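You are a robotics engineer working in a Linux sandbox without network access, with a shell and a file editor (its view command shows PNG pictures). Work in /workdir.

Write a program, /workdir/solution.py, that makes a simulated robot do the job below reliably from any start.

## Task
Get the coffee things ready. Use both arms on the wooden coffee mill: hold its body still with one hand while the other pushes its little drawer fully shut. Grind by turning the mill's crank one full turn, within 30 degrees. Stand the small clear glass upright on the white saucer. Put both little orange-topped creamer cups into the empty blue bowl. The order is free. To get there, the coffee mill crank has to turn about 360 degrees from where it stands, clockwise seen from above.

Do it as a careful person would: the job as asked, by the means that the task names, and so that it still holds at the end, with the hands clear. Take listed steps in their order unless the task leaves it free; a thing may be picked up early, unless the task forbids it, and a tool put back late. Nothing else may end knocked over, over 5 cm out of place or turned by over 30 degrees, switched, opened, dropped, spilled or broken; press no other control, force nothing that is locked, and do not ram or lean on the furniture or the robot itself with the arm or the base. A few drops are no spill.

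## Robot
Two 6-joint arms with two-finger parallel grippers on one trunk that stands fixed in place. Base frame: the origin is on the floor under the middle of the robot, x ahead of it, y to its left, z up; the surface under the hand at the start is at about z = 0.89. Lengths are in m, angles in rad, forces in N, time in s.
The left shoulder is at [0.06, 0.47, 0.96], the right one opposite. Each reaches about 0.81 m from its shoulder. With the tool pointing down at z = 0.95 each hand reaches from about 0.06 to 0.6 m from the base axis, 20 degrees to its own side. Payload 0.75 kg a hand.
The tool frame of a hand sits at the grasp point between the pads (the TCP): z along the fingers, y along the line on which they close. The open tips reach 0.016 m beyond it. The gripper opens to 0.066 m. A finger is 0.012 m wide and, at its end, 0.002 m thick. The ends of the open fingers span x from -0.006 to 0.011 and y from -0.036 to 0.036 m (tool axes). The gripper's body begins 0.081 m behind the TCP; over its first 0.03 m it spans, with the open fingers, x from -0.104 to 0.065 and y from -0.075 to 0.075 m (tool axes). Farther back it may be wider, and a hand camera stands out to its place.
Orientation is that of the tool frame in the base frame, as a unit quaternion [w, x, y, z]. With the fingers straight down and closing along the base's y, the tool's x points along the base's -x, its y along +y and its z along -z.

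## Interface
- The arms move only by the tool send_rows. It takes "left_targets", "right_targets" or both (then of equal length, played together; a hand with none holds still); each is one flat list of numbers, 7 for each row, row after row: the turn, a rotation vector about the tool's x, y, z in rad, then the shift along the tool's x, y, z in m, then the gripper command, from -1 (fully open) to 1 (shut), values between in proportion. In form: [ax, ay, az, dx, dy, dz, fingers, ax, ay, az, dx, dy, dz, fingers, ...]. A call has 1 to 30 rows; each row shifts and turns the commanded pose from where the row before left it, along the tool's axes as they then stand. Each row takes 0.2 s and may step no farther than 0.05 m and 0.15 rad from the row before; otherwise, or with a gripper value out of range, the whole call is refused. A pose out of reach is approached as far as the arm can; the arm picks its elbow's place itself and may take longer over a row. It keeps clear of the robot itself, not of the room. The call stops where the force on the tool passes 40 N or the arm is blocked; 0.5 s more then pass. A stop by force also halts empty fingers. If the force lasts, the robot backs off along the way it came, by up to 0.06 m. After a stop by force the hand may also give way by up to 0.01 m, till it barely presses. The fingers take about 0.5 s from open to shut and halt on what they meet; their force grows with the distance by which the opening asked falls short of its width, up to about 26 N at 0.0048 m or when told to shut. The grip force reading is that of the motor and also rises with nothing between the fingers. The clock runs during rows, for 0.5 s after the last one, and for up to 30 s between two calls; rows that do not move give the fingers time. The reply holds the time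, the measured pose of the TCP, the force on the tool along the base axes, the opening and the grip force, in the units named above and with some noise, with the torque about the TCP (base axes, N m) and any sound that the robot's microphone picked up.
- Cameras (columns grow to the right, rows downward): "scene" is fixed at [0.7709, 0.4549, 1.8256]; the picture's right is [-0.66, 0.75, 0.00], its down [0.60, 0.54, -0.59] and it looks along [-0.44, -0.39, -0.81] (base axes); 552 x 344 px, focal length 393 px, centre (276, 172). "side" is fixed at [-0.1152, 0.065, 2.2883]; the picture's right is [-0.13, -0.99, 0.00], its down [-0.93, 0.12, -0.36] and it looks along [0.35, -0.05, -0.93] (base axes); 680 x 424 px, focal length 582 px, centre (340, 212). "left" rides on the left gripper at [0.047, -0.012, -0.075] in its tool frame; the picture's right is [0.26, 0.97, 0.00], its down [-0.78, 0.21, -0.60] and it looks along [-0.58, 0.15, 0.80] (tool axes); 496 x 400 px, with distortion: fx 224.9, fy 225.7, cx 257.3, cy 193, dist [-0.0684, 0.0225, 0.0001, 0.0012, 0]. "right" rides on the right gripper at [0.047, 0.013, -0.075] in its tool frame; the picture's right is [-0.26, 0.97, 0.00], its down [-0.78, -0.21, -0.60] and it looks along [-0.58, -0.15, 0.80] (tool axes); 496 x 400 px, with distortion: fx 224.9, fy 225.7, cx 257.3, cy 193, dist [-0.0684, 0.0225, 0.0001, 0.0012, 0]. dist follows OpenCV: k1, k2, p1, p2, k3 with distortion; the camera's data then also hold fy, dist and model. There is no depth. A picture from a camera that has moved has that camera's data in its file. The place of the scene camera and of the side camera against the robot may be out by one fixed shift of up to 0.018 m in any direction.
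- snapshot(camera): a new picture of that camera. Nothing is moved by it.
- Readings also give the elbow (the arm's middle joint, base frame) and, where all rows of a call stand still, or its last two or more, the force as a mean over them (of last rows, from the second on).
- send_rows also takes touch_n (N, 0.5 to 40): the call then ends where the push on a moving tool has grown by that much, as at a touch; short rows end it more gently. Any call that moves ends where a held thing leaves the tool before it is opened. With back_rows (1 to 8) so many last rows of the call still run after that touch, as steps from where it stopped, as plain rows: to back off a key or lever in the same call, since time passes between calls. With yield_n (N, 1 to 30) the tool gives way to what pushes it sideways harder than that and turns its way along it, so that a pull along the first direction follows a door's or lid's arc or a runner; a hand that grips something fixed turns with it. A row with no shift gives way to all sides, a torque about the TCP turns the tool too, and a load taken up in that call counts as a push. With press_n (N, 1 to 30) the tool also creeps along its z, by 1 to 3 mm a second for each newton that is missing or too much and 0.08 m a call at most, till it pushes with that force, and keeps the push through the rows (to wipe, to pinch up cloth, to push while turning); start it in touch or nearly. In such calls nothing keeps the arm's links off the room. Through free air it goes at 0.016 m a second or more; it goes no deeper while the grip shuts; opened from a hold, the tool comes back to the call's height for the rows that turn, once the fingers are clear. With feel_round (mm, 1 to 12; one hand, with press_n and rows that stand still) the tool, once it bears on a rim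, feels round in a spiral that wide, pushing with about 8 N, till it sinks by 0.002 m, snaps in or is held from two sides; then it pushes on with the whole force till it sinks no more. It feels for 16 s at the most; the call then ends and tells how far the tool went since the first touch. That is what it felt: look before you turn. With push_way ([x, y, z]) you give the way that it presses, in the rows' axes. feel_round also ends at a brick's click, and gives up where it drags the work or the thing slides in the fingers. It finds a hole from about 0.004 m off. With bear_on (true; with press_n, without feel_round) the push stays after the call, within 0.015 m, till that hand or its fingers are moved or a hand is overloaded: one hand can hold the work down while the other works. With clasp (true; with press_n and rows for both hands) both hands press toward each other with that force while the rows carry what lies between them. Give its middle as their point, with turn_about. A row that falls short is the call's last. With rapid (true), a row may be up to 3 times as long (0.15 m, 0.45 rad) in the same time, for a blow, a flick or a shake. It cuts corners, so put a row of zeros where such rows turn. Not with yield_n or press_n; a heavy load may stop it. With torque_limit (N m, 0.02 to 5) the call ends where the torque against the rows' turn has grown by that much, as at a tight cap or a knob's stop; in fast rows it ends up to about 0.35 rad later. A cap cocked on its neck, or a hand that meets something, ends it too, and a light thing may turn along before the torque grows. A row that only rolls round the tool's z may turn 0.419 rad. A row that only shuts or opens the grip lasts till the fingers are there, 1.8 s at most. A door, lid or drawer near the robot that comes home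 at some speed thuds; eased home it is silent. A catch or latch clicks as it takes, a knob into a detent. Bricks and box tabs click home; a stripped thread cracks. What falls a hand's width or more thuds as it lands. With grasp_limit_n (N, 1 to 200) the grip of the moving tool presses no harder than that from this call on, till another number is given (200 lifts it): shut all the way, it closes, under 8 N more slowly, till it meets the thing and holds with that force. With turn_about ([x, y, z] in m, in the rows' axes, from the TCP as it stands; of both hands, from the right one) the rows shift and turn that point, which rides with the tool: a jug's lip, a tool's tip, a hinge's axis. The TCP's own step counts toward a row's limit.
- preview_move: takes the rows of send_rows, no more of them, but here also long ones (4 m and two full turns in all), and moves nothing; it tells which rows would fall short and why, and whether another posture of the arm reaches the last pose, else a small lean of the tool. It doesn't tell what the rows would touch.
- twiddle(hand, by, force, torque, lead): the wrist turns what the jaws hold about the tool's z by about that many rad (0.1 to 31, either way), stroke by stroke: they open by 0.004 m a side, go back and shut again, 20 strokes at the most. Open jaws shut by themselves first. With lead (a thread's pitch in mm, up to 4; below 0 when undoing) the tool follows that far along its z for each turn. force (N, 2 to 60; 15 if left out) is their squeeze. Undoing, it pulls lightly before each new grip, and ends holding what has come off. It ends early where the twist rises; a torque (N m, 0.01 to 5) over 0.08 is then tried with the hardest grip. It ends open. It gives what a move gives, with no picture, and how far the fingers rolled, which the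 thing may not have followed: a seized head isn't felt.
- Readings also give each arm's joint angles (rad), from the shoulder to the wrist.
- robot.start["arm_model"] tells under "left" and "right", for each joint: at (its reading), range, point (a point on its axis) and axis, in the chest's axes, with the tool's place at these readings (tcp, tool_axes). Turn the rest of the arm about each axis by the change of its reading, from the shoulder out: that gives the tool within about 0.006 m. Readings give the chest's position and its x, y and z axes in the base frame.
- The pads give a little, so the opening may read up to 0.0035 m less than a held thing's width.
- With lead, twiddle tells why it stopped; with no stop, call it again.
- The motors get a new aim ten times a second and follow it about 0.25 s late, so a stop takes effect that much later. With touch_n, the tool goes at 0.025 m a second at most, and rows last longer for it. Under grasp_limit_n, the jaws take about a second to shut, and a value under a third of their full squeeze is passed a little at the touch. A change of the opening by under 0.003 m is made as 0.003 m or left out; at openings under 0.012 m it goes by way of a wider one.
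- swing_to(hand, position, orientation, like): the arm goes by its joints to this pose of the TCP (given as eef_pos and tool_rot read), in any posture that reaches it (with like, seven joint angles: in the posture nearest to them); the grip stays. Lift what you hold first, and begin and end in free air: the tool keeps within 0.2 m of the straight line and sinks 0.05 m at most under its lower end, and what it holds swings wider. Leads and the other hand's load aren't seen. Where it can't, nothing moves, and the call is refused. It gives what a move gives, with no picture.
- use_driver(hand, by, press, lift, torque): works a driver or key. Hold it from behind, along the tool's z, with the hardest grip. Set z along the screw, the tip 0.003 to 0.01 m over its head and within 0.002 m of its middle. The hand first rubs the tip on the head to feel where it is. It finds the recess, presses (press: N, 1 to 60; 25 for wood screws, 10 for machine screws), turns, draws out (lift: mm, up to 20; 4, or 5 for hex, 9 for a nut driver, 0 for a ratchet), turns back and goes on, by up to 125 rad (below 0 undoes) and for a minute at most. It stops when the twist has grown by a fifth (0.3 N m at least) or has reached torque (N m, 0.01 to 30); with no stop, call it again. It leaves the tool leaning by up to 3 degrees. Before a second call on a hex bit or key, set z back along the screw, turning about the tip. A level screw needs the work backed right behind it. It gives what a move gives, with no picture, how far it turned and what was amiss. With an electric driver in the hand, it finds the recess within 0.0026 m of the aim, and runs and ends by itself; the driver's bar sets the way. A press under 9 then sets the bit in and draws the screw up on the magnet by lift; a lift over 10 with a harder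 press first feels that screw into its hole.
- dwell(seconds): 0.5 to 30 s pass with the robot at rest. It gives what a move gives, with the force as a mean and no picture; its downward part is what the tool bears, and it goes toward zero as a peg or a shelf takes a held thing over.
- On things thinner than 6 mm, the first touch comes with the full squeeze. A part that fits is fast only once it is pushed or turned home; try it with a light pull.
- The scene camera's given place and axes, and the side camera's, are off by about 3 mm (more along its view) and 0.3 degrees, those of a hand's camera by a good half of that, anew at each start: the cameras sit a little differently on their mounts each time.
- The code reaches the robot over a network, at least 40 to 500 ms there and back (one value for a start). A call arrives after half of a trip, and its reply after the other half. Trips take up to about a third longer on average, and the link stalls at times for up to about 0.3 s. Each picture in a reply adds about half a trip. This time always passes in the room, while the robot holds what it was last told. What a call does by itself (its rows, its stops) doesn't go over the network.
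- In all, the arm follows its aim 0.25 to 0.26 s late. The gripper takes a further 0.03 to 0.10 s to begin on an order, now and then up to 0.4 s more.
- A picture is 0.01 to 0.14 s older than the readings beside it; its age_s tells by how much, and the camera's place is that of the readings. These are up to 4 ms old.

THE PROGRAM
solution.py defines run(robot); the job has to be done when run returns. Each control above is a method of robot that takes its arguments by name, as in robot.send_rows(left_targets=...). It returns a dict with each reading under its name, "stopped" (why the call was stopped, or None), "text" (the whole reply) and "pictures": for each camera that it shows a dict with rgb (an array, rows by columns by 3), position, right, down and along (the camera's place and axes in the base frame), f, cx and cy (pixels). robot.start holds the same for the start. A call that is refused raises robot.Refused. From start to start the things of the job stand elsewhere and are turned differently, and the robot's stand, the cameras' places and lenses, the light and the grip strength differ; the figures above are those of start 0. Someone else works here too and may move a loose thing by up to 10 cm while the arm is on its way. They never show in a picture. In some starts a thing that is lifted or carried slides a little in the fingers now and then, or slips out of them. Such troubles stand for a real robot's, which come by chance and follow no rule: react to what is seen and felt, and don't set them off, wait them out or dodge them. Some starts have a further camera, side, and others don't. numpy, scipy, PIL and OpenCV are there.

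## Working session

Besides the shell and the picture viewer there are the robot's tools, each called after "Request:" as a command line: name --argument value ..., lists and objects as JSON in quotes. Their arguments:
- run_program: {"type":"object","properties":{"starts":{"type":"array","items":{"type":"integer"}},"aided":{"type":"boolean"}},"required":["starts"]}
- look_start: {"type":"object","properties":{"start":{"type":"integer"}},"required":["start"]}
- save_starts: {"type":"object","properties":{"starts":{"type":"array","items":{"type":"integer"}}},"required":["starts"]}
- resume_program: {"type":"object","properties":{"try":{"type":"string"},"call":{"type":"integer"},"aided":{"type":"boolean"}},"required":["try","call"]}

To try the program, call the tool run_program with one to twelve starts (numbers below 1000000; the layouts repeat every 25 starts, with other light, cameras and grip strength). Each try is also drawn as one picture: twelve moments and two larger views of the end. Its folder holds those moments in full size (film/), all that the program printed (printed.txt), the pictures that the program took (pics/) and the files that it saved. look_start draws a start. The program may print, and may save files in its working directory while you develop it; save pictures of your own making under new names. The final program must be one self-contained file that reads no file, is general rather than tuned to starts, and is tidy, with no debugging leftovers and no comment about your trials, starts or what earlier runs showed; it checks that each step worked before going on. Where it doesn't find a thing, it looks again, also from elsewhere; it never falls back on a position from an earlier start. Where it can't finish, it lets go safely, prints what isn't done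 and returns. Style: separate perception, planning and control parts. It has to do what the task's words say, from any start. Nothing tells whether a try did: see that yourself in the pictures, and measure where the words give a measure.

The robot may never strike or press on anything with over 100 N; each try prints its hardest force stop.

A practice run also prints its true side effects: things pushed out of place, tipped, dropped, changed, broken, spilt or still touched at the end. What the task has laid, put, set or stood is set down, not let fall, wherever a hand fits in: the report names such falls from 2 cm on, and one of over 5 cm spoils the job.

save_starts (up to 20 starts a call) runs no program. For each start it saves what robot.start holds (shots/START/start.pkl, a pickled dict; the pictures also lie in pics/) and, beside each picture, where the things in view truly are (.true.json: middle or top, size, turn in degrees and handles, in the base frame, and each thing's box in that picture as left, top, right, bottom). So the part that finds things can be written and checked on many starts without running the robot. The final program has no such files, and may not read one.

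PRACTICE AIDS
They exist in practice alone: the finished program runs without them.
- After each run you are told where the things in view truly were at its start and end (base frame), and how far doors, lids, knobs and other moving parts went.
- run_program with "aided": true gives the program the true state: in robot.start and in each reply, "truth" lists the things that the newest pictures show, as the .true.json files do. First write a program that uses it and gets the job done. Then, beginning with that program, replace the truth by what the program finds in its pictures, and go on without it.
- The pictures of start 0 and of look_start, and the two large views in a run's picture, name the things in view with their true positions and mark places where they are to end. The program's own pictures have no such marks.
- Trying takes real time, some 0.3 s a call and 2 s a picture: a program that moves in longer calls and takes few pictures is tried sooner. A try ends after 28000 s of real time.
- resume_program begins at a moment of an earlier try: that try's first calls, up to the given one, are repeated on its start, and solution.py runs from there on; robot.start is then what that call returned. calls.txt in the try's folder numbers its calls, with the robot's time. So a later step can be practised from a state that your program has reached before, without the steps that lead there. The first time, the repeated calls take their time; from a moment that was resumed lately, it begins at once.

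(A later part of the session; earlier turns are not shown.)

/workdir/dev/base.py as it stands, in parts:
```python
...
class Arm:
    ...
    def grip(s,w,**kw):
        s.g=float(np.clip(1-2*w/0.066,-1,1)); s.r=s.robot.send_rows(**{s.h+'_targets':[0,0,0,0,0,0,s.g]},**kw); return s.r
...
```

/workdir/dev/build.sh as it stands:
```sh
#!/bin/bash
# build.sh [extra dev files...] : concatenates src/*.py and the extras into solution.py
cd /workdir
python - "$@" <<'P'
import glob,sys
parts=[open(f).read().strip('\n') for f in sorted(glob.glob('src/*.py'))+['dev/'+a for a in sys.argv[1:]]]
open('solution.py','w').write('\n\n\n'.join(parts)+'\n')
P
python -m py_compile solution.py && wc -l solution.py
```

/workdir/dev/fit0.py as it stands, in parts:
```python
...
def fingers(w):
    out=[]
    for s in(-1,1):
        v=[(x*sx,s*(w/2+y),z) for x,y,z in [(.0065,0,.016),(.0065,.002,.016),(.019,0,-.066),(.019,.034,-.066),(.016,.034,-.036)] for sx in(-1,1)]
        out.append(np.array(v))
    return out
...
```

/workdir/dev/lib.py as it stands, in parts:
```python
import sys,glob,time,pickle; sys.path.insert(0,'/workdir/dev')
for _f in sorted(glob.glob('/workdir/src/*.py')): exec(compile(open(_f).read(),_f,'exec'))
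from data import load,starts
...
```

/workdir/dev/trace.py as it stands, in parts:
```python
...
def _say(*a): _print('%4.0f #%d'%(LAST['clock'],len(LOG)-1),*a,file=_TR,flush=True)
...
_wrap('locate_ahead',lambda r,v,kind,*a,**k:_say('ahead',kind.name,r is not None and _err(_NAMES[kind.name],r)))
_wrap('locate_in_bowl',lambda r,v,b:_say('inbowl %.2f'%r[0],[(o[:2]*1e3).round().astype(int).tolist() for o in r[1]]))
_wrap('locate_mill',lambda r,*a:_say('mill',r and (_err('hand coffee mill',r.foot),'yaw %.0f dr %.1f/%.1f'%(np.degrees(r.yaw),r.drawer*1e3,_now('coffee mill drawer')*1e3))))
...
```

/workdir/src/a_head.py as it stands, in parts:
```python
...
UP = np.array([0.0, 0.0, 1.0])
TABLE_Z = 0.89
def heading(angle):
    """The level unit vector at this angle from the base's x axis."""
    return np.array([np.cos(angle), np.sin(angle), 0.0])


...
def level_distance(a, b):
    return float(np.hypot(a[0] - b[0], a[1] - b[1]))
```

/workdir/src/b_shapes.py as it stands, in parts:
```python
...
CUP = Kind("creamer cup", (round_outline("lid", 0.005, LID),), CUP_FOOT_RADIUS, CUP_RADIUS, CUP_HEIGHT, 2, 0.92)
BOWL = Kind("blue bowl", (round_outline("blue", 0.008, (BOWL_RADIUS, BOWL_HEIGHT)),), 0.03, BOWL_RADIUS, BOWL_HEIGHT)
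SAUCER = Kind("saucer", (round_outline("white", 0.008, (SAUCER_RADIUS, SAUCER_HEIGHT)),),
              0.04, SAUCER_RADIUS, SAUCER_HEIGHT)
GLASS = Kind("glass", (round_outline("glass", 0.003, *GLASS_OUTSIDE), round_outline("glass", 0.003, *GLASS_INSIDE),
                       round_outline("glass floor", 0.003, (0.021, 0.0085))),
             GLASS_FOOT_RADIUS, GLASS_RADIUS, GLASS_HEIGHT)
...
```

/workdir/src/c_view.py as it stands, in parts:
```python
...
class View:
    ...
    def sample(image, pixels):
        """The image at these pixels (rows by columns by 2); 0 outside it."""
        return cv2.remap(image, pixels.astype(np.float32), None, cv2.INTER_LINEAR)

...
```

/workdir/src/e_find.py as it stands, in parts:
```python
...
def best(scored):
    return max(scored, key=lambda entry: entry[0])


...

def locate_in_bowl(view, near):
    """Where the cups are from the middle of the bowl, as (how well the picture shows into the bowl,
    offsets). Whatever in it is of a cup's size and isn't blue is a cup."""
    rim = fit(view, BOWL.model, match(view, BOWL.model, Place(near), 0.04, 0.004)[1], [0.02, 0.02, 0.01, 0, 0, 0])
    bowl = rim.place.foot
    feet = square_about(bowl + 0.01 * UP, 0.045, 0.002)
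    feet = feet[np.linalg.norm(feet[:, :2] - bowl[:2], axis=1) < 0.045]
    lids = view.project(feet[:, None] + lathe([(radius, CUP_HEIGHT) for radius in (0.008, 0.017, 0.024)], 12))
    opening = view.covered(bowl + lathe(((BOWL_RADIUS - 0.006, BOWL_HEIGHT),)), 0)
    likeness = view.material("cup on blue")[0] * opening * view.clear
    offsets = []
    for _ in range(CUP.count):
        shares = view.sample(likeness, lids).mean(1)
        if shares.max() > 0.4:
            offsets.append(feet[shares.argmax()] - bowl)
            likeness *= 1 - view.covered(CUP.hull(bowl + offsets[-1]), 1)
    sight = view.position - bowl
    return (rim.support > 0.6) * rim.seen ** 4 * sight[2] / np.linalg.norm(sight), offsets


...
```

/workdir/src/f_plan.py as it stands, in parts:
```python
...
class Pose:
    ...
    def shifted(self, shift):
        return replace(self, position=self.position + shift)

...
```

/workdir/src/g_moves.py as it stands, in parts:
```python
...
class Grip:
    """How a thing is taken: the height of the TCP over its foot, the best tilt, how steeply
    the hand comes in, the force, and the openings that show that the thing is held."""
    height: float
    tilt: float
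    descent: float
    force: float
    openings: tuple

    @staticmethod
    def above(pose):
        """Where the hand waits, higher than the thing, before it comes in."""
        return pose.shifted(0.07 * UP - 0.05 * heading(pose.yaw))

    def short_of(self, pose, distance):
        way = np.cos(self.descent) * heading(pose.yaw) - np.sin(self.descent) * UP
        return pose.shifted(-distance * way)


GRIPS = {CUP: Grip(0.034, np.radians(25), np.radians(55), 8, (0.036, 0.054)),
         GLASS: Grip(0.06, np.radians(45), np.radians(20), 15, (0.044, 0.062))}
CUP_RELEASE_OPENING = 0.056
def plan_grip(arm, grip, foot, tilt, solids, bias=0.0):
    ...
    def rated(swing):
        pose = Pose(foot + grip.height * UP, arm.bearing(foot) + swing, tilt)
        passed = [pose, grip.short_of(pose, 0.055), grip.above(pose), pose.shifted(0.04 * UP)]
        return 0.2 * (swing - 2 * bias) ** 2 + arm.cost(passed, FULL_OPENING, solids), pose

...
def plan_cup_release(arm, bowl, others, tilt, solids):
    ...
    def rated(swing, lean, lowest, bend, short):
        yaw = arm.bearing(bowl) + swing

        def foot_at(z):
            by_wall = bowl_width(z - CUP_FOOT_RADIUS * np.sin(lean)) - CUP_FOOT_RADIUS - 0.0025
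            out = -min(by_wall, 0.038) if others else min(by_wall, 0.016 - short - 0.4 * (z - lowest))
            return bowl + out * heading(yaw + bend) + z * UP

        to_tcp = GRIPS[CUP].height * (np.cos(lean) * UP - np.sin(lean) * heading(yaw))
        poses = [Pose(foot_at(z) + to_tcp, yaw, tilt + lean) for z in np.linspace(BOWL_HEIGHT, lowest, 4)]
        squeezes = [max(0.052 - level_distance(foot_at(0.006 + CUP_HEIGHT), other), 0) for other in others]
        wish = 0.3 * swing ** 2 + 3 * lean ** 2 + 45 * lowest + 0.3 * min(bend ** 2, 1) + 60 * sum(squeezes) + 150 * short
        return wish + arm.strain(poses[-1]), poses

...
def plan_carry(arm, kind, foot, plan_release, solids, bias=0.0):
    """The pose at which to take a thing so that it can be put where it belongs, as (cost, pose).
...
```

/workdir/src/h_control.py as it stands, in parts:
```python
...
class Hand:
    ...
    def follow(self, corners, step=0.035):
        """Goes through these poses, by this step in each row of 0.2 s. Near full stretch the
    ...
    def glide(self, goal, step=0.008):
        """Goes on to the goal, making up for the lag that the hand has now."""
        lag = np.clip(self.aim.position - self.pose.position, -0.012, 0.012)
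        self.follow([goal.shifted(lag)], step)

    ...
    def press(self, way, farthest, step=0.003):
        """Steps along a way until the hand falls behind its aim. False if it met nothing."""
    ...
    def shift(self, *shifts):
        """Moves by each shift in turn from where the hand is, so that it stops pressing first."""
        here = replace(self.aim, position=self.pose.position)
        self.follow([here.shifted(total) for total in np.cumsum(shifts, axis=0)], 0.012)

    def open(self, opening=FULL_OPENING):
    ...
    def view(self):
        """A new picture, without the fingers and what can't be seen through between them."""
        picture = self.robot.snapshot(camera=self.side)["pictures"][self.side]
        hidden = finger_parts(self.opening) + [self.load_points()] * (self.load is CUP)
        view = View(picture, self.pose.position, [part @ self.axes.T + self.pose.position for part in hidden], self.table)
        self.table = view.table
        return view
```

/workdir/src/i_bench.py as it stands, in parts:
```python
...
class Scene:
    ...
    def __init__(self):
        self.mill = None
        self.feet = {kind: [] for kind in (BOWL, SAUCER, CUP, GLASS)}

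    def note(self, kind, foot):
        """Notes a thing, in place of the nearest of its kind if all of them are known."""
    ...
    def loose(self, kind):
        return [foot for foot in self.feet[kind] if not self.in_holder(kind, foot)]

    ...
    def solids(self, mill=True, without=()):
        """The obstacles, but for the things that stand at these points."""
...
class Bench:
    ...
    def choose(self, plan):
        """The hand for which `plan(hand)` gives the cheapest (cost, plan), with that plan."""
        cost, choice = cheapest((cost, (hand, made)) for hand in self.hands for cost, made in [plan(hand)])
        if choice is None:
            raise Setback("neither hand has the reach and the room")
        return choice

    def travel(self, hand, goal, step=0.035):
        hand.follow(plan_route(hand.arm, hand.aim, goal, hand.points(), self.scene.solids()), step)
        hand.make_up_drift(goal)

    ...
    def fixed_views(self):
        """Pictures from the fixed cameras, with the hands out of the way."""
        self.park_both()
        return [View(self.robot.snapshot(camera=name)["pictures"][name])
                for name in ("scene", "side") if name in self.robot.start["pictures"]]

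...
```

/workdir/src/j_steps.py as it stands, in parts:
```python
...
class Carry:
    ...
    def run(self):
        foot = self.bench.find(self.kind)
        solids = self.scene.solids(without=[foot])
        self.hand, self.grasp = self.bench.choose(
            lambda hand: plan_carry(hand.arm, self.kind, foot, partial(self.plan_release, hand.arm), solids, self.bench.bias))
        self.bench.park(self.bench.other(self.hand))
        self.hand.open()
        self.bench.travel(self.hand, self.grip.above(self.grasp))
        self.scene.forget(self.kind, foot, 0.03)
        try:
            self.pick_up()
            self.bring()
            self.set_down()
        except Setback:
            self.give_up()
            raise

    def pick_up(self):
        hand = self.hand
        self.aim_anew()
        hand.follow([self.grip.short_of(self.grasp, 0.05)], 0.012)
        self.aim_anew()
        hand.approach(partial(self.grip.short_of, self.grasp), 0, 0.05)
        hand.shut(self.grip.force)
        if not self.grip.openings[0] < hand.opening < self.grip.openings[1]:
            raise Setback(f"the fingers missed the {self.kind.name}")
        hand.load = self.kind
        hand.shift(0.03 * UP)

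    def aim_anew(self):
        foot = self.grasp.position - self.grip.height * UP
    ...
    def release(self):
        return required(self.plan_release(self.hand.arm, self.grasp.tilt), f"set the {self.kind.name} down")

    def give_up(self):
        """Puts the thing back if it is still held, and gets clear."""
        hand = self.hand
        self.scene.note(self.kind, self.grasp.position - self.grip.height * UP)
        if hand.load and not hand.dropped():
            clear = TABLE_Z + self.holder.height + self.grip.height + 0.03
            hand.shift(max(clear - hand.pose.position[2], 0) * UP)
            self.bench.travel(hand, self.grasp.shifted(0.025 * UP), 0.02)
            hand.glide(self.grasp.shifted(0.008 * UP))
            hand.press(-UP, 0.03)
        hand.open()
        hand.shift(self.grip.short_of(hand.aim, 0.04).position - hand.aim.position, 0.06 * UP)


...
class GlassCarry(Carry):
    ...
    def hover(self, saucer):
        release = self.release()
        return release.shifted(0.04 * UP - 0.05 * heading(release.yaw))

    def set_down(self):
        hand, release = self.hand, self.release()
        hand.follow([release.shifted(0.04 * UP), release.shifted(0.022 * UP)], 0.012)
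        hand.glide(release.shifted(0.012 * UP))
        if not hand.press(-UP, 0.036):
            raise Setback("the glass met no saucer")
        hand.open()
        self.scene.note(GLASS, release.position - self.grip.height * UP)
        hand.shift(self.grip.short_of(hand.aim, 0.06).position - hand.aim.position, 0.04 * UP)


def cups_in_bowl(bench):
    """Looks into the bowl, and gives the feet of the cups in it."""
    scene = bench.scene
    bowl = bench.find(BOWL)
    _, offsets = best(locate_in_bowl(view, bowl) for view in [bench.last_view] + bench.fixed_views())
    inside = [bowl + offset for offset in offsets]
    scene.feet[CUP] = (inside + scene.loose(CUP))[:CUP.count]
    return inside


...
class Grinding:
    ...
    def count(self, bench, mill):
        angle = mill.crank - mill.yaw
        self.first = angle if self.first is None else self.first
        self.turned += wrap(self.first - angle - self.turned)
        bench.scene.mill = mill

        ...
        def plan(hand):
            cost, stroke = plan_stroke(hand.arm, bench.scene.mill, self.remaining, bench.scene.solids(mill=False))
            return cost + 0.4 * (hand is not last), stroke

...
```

Request:
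run_program --starts '[45,57,43]' --aided true

```text
start 45: the program ran to its end; ended at 399 s after 231 calls; force stops 0; side effects: none; picture: runs/028_start45/film.png
truly, at the start (base frame, m): hand coffee mill middle [0.45, 0.026, 0.981], turned -150.0 degrees; coffee mill drawer middle [0.416, 0.085, 0.924], slid to 0.06 (shut 0.0, open 0.08); coffee mill crank middle [0.4, -0.003, 1.103], turned to -0.0 degrees (shut 0.0, open 360.0); small glass middle [0.304, -0.195, 0.935], turned 19.0 degrees; saucer middle [0.522, -0.155, 0.902], turned -89.0 degrees; creamer cup middle [0.391, 0.321, 0.911], turned 17.0 degrees; cereal bowl middle [0.554, 0.226, 0.92], turned -72.0 degrees; creamer cup middle [0.288, 0.17, 0.911], turned -21.0 degrees; basting brush middle [0.565, -0.636, 0.897], turned 90.0 degrees
truly, at the end (base frame, m): hand coffee mill middle [0.451, 0.026, 0.981], turned -150.0 degrees; coffee mill drawer middle [0.447, 0.033, 0.924], slid to 0.0 (shut 0.0, open 0.08); coffee mill crank middle [0.403, -0.005, 1.103], turned to 357.6 degrees (shut 0.0, open 360.0); small glass middle [0.523, -0.158, 0.94], turned 5.0 degrees; saucer middle [0.522, -0.155, 0.902], turned -89.0 degrees; creamer cup middle [0.55, 0.225, 0.917], turned 9.0 degrees; cereal bowl middle [0.554, 0.226, 0.92], turned -72.0 degrees; creamer cup middle [0.288, 0.17, 0.911], turned -21.0 degrees; basting brush middle [0.565, -0.636, 0.897], turned 90.0 degrees
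truly, parts that move: coffee mill drawer slides from 0 (shut) to 80 (open) mm: 60 at the start, -0 to 60 on the way, 0 at the end; coffee mill crank turns from 0 (shut) to 360 (open) degrees: -0 at the start, -0.4 to 357.6 on the way, 357.6 at the end; thermometer button slides from 0 (shut) to 4 (open) mm: -0 at the start, -0 to -0 on the way, -0 at the end; kitchen scale tare button slides from 0 (shut) to 2 (open) mm: -0 at the start, -0 to -0 on the way, -0 at the end

start 57: the program ran to its end; ended at 404 s after 249 calls; force stops 0; side effects: none; picture: runs/028_start57/film.png
truly, at the start (base frame, m): hand coffee mill middle [0.402, -0.1, 0.981], turned -150.0 degrees; coffee mill drawer middle [0.368, -0.041, 0.924], slid to 0.06 (shut 0.0, open 0.08); coffee mill crank middle [0.352, -0.128, 1.103], turned to -0.0 degrees (shut 0.0, open 360.0); small glass middle [0.33, -0.38, 0.935], turned 171.0 degrees; saucer middle [0.502, -0.3, 0.902], turned -90.0 degrees; creamer cup middle [0.332, 0.246, 0.911], turned 109.0 degrees; cereal bowl middle [0.628, -0.015, 0.92], turned 15.0 degrees; creamer cup middle [0.288, 0.104, 0.911], turned 8.0 degrees; coffee mill hopper middle [0.402, -0.1, 1.011], turned 90.0 degrees
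truly, at the end (base frame, m): hand coffee mill middle [0.403, -0.101, 0.981], turned -149.0 degrees; coffee mill drawer middle [0.399, -0.094, 0.924], slid to 0.0 (shut 0.0, open 0.08); coffee mill crank middle [0.361, -0.139, 1.103], turned to 348.8 degrees (shut 0.0, open 360.0); small glass middle [0.501, -0.298, 0.94], turned -153.0 degrees; saucer middle [0.502, -0.3, 0.902], turned -90.0 degrees; creamer cup middle [0.603, -0.009, 0.93], turned 83.0 degrees; cereal bowl middle [0.627, -0.015, 0.92], turned 14.0 degrees; creamer cup middle [0.643, -0.014, 0.918], turned 66.0 degrees; basting brush middle [0.565, -0.586, 0.897], turned 90.0 degrees; coffee mill hopper middle [0.403, -0.101, 1.011], turned 91.0 degrees; cream jug middle [0.646, -0.35, 0.955], turned -90.0 degrees
truly, parts that move: coffee mill drawer slides from 0 (shut) to 80 (open) mm: 60 at the start, -0 to 60 on the way, 0 at the end; coffee mill crank turns from 0 (shut) to 360 (open) degrees: -0 at the start, -0.2 to 348.8 on the way, 348.8 at the end; thermometer button slides from 0 (shut) to 4 (open) mm: -0 at the start, -0 to -0 on the way, -0 at the end; kitchen scale tare button slides from 0 (shut) to 2 (open) mm: -0 at the start, -0 to -0 on the way, -0 at the end
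85 Setback: the creamer cup is no longer in front of the hand

start 43: the program ran to its end; ended at 360 s after 250 calls; force stops 0; side effects: none; picture: runs/028_start43/film.png
truly, at the start (base frame, m): hand coffee mill middle [0.5, -0.052, 0.981], turned -150.0 degrees; coffee mill drawer middle [0.466, 0.007, 0.924], slid to 0.06 (shut 0.0, open 0.08); coffee mill crank middle [0.45, -0.081, 1.103], turned to -0.0 degrees (shut 0.0, open 360.0); small glass middle [0.401, -0.305, 0.935], turned 0.0 degrees; saucer middle [0.568, -0.271, 0.902], turned -83.0 degrees; creamer cup middle [0.482, 0.134, 0.911], turned -82.0 degrees; cereal bowl middle [0.647, 0.201, 0.92], turned -84.0 degrees; creamer cup middle [0.403, 0.154, 0.911], turned 139.0 degrees
truly, at the end (base frame, m): hand coffee mill middle [0.502, -0.052, 0.981], turned -149.0 degrees; coffee mill drawer middle [0.498, -0.045, 0.924], slid to 0.0 (shut 0.0, open 0.08); coffee mill crank middle [0.456, -0.086, 1.103], turned to 354.0 degrees (shut 0.0, open 360.0); small glass middle [0.568, -0.272, 0.94], turned -5.0 degrees; saucer middle [0.568, -0.271, 0.902], turned -83.0 degrees; creamer cup middle [0.627, 0.211, 0.926], turned -69.0 degrees; cereal bowl middle [0.647, 0.201, 0.92], turned -84.0 degrees; creamer cup middle [0.665, 0.192, 0.921], turned 154.0 degrees
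truly, parts that move: coffee mill drawer slides from 0 (shut) to 80 (open) mm: 60 at the start, -0 to 60 on the way, 0 at the end; coffee mill crank turns from 0 (shut) to 360 (open) degrees: -0 at the start, -2.5 to 354 on the way, 354 at the end; thermometer button slides from 0 (shut) to 4 (open) mm: -0 at the start, -0 to -0 on the way, -0 at the end; kitchen scale tare button slides from 0 (shut) to 2 (open) mm: -0 at the start, -0 to -0 on the way, -0 at the end
```

```bash
cd /workdir/dev && cat > sub.py <<'E'
import glob
def sub(f,a,b):
    hits=[n for n in sorted(glob.glob('/workdir/src/*.py')) for _ in range(open(n).read().count(a))]
    assert len(hits)==1,(hits,a)
    s=open(hits[0]).read(); open(hits[0],'w').write(s.replace(a,b))
def between(f,a,b,new):
    hits=[n for n in sorted(glob.glob('/workdir/src/*.py')) for _ in range(open(n).read().count(a))]
    assert len(hits)==1,(hits,a)
    s=open(hits[0]).read(); i=s.index(a); j=s.index(b,i) if b else len(s); open(hits[0],'w').write(s[:i]+new+s[j:])
E
python - <<'E'
from sub import *
sub('f','''    """How a thing is taken: the height of the TCP over its foot, the best tilt, how steeply
    the hand comes in, the force, and the openings that show that the thing is held."""
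    height: float
    tilt: float
    descent: float
    force: float
    openings: tuple
''','''    """How a thing is taken: the height of the TCP over its foot, the best tilt, how steeply the
    hand comes in, the force, the openings that show that the thing is held, and how high it is
    carried, which leaves it room to slide in the fingers."""
    height: float
    tilt: float
    descent: float
    force: float
    openings: tuple
    lift: float
''')
sub('f','''GRIPS = {CUP: Grip(0.034, np.radians(25), np.radians(55), 8, (0.036, 0.054)),
         GLASS: Grip(0.06, np.radians(45), np.radians(20), 15, (0.044, 0.062))}''','''GRIPS = {CUP: Grip(0.034, np.radians(25), np.radians(55), 8, (0.036, 0.054), 0.03),
         GLASS: Grip(0.05, np.radians(45), np.radians(20), 22, (0.044, 0.062), 0.055)}''')
sub('f','pose.shifted(0.04 * UP)]\n        return 0.2','pose.shifted(grip.lift * UP)]\n        return 0.2')
sub('f','+ 60 * sum(squeezes) +','+ 3e4 * sum(np.square(squeezes)) +')
sub('e','''def locate_in_bowl(view, near):
    """Where the cups are from the middle of the bowl, as (how well the picture shows into the bowl,
    offsets). Whatever in it is of a cup's size and isn't blue is a cup."""''','''def locate_in_bowl(view, near, most):
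    """Where up to so many cups are from the middle of the bowl, as (how well the picture shows into
    the bowl, offsets). Whatever in it is of a cup's size and isn't blue is a cup."""''')
sub('e','''    for _ in range(CUP.count):
        shares = view.sample(likeness, lids).mean(1)
        if shares.max() > 0.4:''','''    for _ in range(most):
        shares = view.sample(likeness, lids).mean(1)
        if shares.max() > 0.45:''')
sub('i','''        self.feet = {kind: [] for kind in (BOWL, SAUCER, CUP, GLASS)}
''','''        self.feet = {kind: [] for kind in (BOWL, SAUCER, CUP, GLASS)}
        self.lifts = {CUP: 0, GLASS: 0}
''')
sub('j','''        solids = self.scene.solids(without=[foot])
        self.hand, self.grasp = self.bench.choose(
            lambda hand: plan_carry(hand.arm, self.kind, foot, partial(self.plan_release, hand.arm), solids, self.bench.bias))
''','''        self.hand, self.grasp = self.bench.choose(partial(self.plan, foot))
''')
sub('j','''    def pick_up(self):
''','''    def plan(self, foot, hand):
        """The pose at which this hand would take the thing, as (cost, pose). A hand counts as
        better if it can also fetch the other one of a pair, which then comes in from the same side."""
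        def carry(one):
            return plan_carry(hand.arm, self.kind, one, partial(self.plan_release, hand.arm),
                              self.scene.solids(without=[foot, one]), self.bench.bias)

        cost, pose = carry(foot)
        rest = [other for other in self.scene.loose(self.kind) if other is not foot]
        return cost + sum(min(carry(other)[0], cost + 2) for other in rest), pose

    def pick_up(self):
''')
sub('j','''        hand.load = self.kind
        hand.shift(0.03 * UP)
''','''        hand.load = self.kind
        self.scene.lifts[self.kind] += 1
        hand.shift(self.grip.lift * UP)
''')
sub('j','''            clear = TABLE_Z + self.holder.height + self.grip.height + 0.03
            hand.shift(max(clear - hand.pose.position[2], 0) * UP)
            self.bench.travel(hand, self.grasp.shifted(0.025 * UP), 0.02)
            hand.glide(self.grasp.shifted(0.008 * UP))
            hand.press(-UP, 0.03)
''','''            clear = TABLE_Z + self.holder.height + self.grip.height + 0.035
            hand.shift(max(clear - hand.pose.position[2], 0) * UP)
            self.bench.travel(hand, self.grasp.shifted(self.grip.lift * UP), 0.02)
            self.lower(self.grasp)
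''')
sub('j','''    def give_up(self):
''','''    def lower(self, pose):
        """Comes down toward a pose till the thing stands, which is sooner if it has slid. False if it met nothing."""
        self.hand.follow([pose.shifted(self.grip.lift * UP), pose.shifted(0.7 * self.grip.lift * UP)], 0.012)
        self.hand.glide(pose.shifted(0.5 * self.grip.lift * UP))
        return self.hand.press(-UP, 0.5 * self.grip.lift + 0.021)

    def give_up(self):
''')
sub('j','release.shifted(0.04 * UP - 0.05 * heading(release.yaw))','release.shifted(self.grip.lift * UP - 0.05 * heading(release.yaw))')
sub('j','''        hand.follow([release.shifted(0.04 * UP), release.shifted(0.022 * UP)], 0.012)
        hand.glide(release.shifted(0.012 * UP))
        if not hand.press(-UP, 0.036):
''','''        if not self.lower(release):
''')
sub('j','''    _, offsets = best(locate_in_bowl(view, bowl) for view in [bench.last_view] + bench.fixed_views())
''','''    most = min(scene.lifts[CUP], CUP.count)
    if not most:
        return []
    _, offsets = best(locate_in_bowl(view, bowl, most) for view in [bench.last_view] + bench.fixed_views())
''')
s=open('trace.py').read().replace("lambda r,v,b:_say('inbowl","lambda r,v,b,n:_say('inbowl"); open('trace.py','w').write(s)
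E
./build.sh hook.py trace.py; time python t15.py | cut -c1-200
```

```text
1931 solution.py
 0 cup 0.5 t22>22 y0 off 15 z44 gap8 0.541| cup 1.1 t22>22 y0 off -23 z56 gap5 0.509| glass 0.0 t38 y0 0.253| hold 1.0 t65 y112 0.563| push 0.0 0 t45 0.422 4.8s
 1 cup 0.5 t30>30 y0 off 15 z44 gap6 0.534| cup 1.1 t22>22 y0 off -23 z56 gap5 0.527| glass 0.1 t38 y-30 0.249| hold 0.8 t50 y112 0.538| push 0.0 0 t40 0.512 5.2s
 2 cup 0.5 t22>22 y0 off 15 z44 gap8 0.541| cup 1.1 t22>22 y0 off -23 z56 gap5 0.508| glass 0.0 t38 y0 0.289| hold 0.9 t65 y112 0.557| push 0.0 0 t40 0.448 4.8s
 3 cup 2.5 t45>60 y-30 off 7 z61 gap1 0.577| cup 1.7 t45>50 y15 off -31 z65 gap3 0.565| glass 0.0 t38 y0 0.335| hold 2.0 t70 y75 0.569| push 0.0 0 t45 0.469 5.7s
 4 cup 0.5 t30>30 y15 off 15 z44 gap6 0.545| cup 1.1 t22>22 y0 off -23 z56 gap5 0.538| glass 0.1 t38 y30 0.228| hold 0.9 t60 y112 0.554| push 0.0 0 t40 0.462 5.0s
 5 cup 0.5 t22>22 y0 off 15 z44 gap8 0.550| cup 1.1 t22>22 y0 off -23 z56 gap5 0.518| glass 0.0 t38 y0 0.309| hold 0.9 t60 y112 0.556| push 0.0 0 t40 0.457 5.1s
 6 cup 2.0 t38>52 y0 off 7 z55 gap3 0.584| cup 1.7 t45>50 y-30 off -31 z65 gap3 0.555| glass 0.0 t38 y0 0.365| hold 1.5 t75 y97 0.570| push 0.0 0 t45 0.431 6.6s
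 7 cup 3.0 t45>60 y-30 off 7 z61 gap1 0.588| cup 1.9 t52>57 y-30 off -31 z65 gap2 0.557| glass 0.1 t38 y-30 0.235| hold 0.7 t50 y120 0.517| push 0.0 0 t40 0.482 6.1s
 8 cup 0.5 t22>22 y-15 off 15 z44 gap8 0.554| cup 1.1 t22>22 y0 off -23 z56 gap5 0.521| glass 0.0 t38 y0 0.341| hold 1.1 t60 y105 0.563| push 0.0 0 t45 0.399 5.0s
 9 cup 1.5 t38>52 y0 off 7 z55 gap3 0.575| cup 1.5 t45>45 y-15 off -27 z62 gap3 0.563| glass 0.0 t45 y-15 0.342| hold 1.8 t60 y82 0.569| push 0.0 0 t55 0.549 6.1s
10 cup 0.8 t38>42 y0 off 13 z47 gap2 0.568| cup 1.3 t30>35 y0 off -27 z59 gap3 0.556| glass 0.0 t38 y-15 0.248| hold 1.0 t70 y112 0.562| push 0.0 0 t45 0.417 6.3s
11 cup 3.1 t45>60 y0 off 7 z61 gap1 0.590| cup 1.9 t52>57 y-30 off -31 z65 gap2 0.558| glass 0.0 t45 y-15 0.317| hold 1.6 t65 y90 0.567| push 0.0 0 t45 0.521 5.9s
12 cup 0.7 t38>42 y-15 off 13 z47 gap2 0.561| cup 1.2 t30>30 y0 off -23 z56 gap4 0.568| glass 0.0 t38 y0 0.301| hold 1.0 t55 y105 0.565| push 0.0 0 t45 0.404 6.3s
13 cup 0.5 t30>30 y15 off 15 z44 gap6 0.541| cup 1.1 t22>22 y0 off -23 z56 gap5 0.534| glass 0.1 t38 y-45 0.232| hold 0.8 t50 y112 0.544| push 0.0 0 t40 0.500 5.2s
14 cup 0.5 t22>22 y0 off 15 z44 gap8 0.520| cup 1.1 t22>22 y0 off -23 z56 gap5 0.488| glass 0.0 t38 y0 0.319| hold 1.3 t70 y105 0.573| push 0.0 0 t45 0.446 5.1s
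15 cup 0.5 t30>30 y0 off 15 z44 gap6 0.554| cup 1.1 t22>22 y0 off -23 z56 gap5 0.547| glass 0.0 t38 y0 0.339| hold 1.6 t65 y90 0.571| push 0.0 0 t45 0.419 4.6s
16 cup 1.9 t38>52 y0 off 7 z55 gap3 0.581| cup 1.7 t45>45 y-30 off -27 z62 gap3 0.569| glass 0.0 t38 y0 0.278| hold 0.7 t55 y120 0.541| push 0.0 0 t40 0.448 6.4s
17 cup 2.7 t45>60 y-15 off 7 z61 gap1 0.584| cup 1.9 t52>52 y-30 off -29 z65 gap4 0.567| glass 0.0 t38 y0 0.292| hold 1.0 t65 y112 0.560| push 0.0 0 t45 0.426 6.2s
18 cup 0.6 t30>35 y0 off 11 z44 gap3 0.559| cup 1.1 t30>30 y0 off -23 z56 gap4 0.546| glass 0.0 t38 y0 0.292| hold 1.2 t70 y105 0.563| push 0.0 0 t45 0.488 4.8s
19 cup 0.5 t30>30 y0 off 15 z44 gap6 0.541| cup 1.1 t22>22 y0 off -23 z56 gap5 0.534| glass 0.0 t45 y-15 0.348| hold 1.4 t70 y97 0.566| push 0.0 0 t45 0.443 4.8s
20 cup 0.5 t22>22 y0 off 15 z44 gap8 0.515| cup 1.1 t22>22 y0 off -23 z56 gap5 0.483| glass 0.0 t38 y0 0.282| hold 1.1 t55 y105 0.568| push 0.0 0 t45 0.401 5.2s
21 cup 0.5 t30>35 y0 off 11 z44 gap3 0.560| cup 1.1 t30>30 y0 off -23 z56 gap4 0.548| glass 0.0 t38 y0 0.307| hold 1.3 t55 y97 0.566| push 0.0 0 t45 0.471 6.4s
22 cup 2.8 t45>60 y-45 off 7 z61 gap1 0.584| cup 2.0 t45>50 y-45 off -31 z65 gap3 0.572| glass 0.0 t45 y-15 0.347| hold 1.9 t70 y82 0.567| push 0.0 0 t45 0.449 6.4s
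23 cup 2.4 t45>60 y-30 off 7 z61 gap1 0.578| cup 1.8 t45>50 y-30 off -31 z65 gap3 0.566| glass 0.0 t45 y-15 0.352| hold 1.3 t55 y97 0.564| push 0.0 0 t45 0.492 5.9s
24 cup 1.5 t38>52 y-45 off 7 z55 gap3 0.569| cup 1.5 t38>42 y-15 off -29 z62 gap3 0.564| glass 0.0 t38 y0 0.304| hold 1.0 t70 y112 0.564| push 0.0 0 t45 0.414 6.3s
real	2m20.801s
user	2m20.427s
sys	0m0.078s
```

```bash
cd /workdir/dev && python - <<'E'
from sub import *
sub('j','if other is not foot]','if level_distance(other, foot) > self.kind.radius]')
E
./build.sh hook.py trace.py
```

```text
1931 solution.py
```

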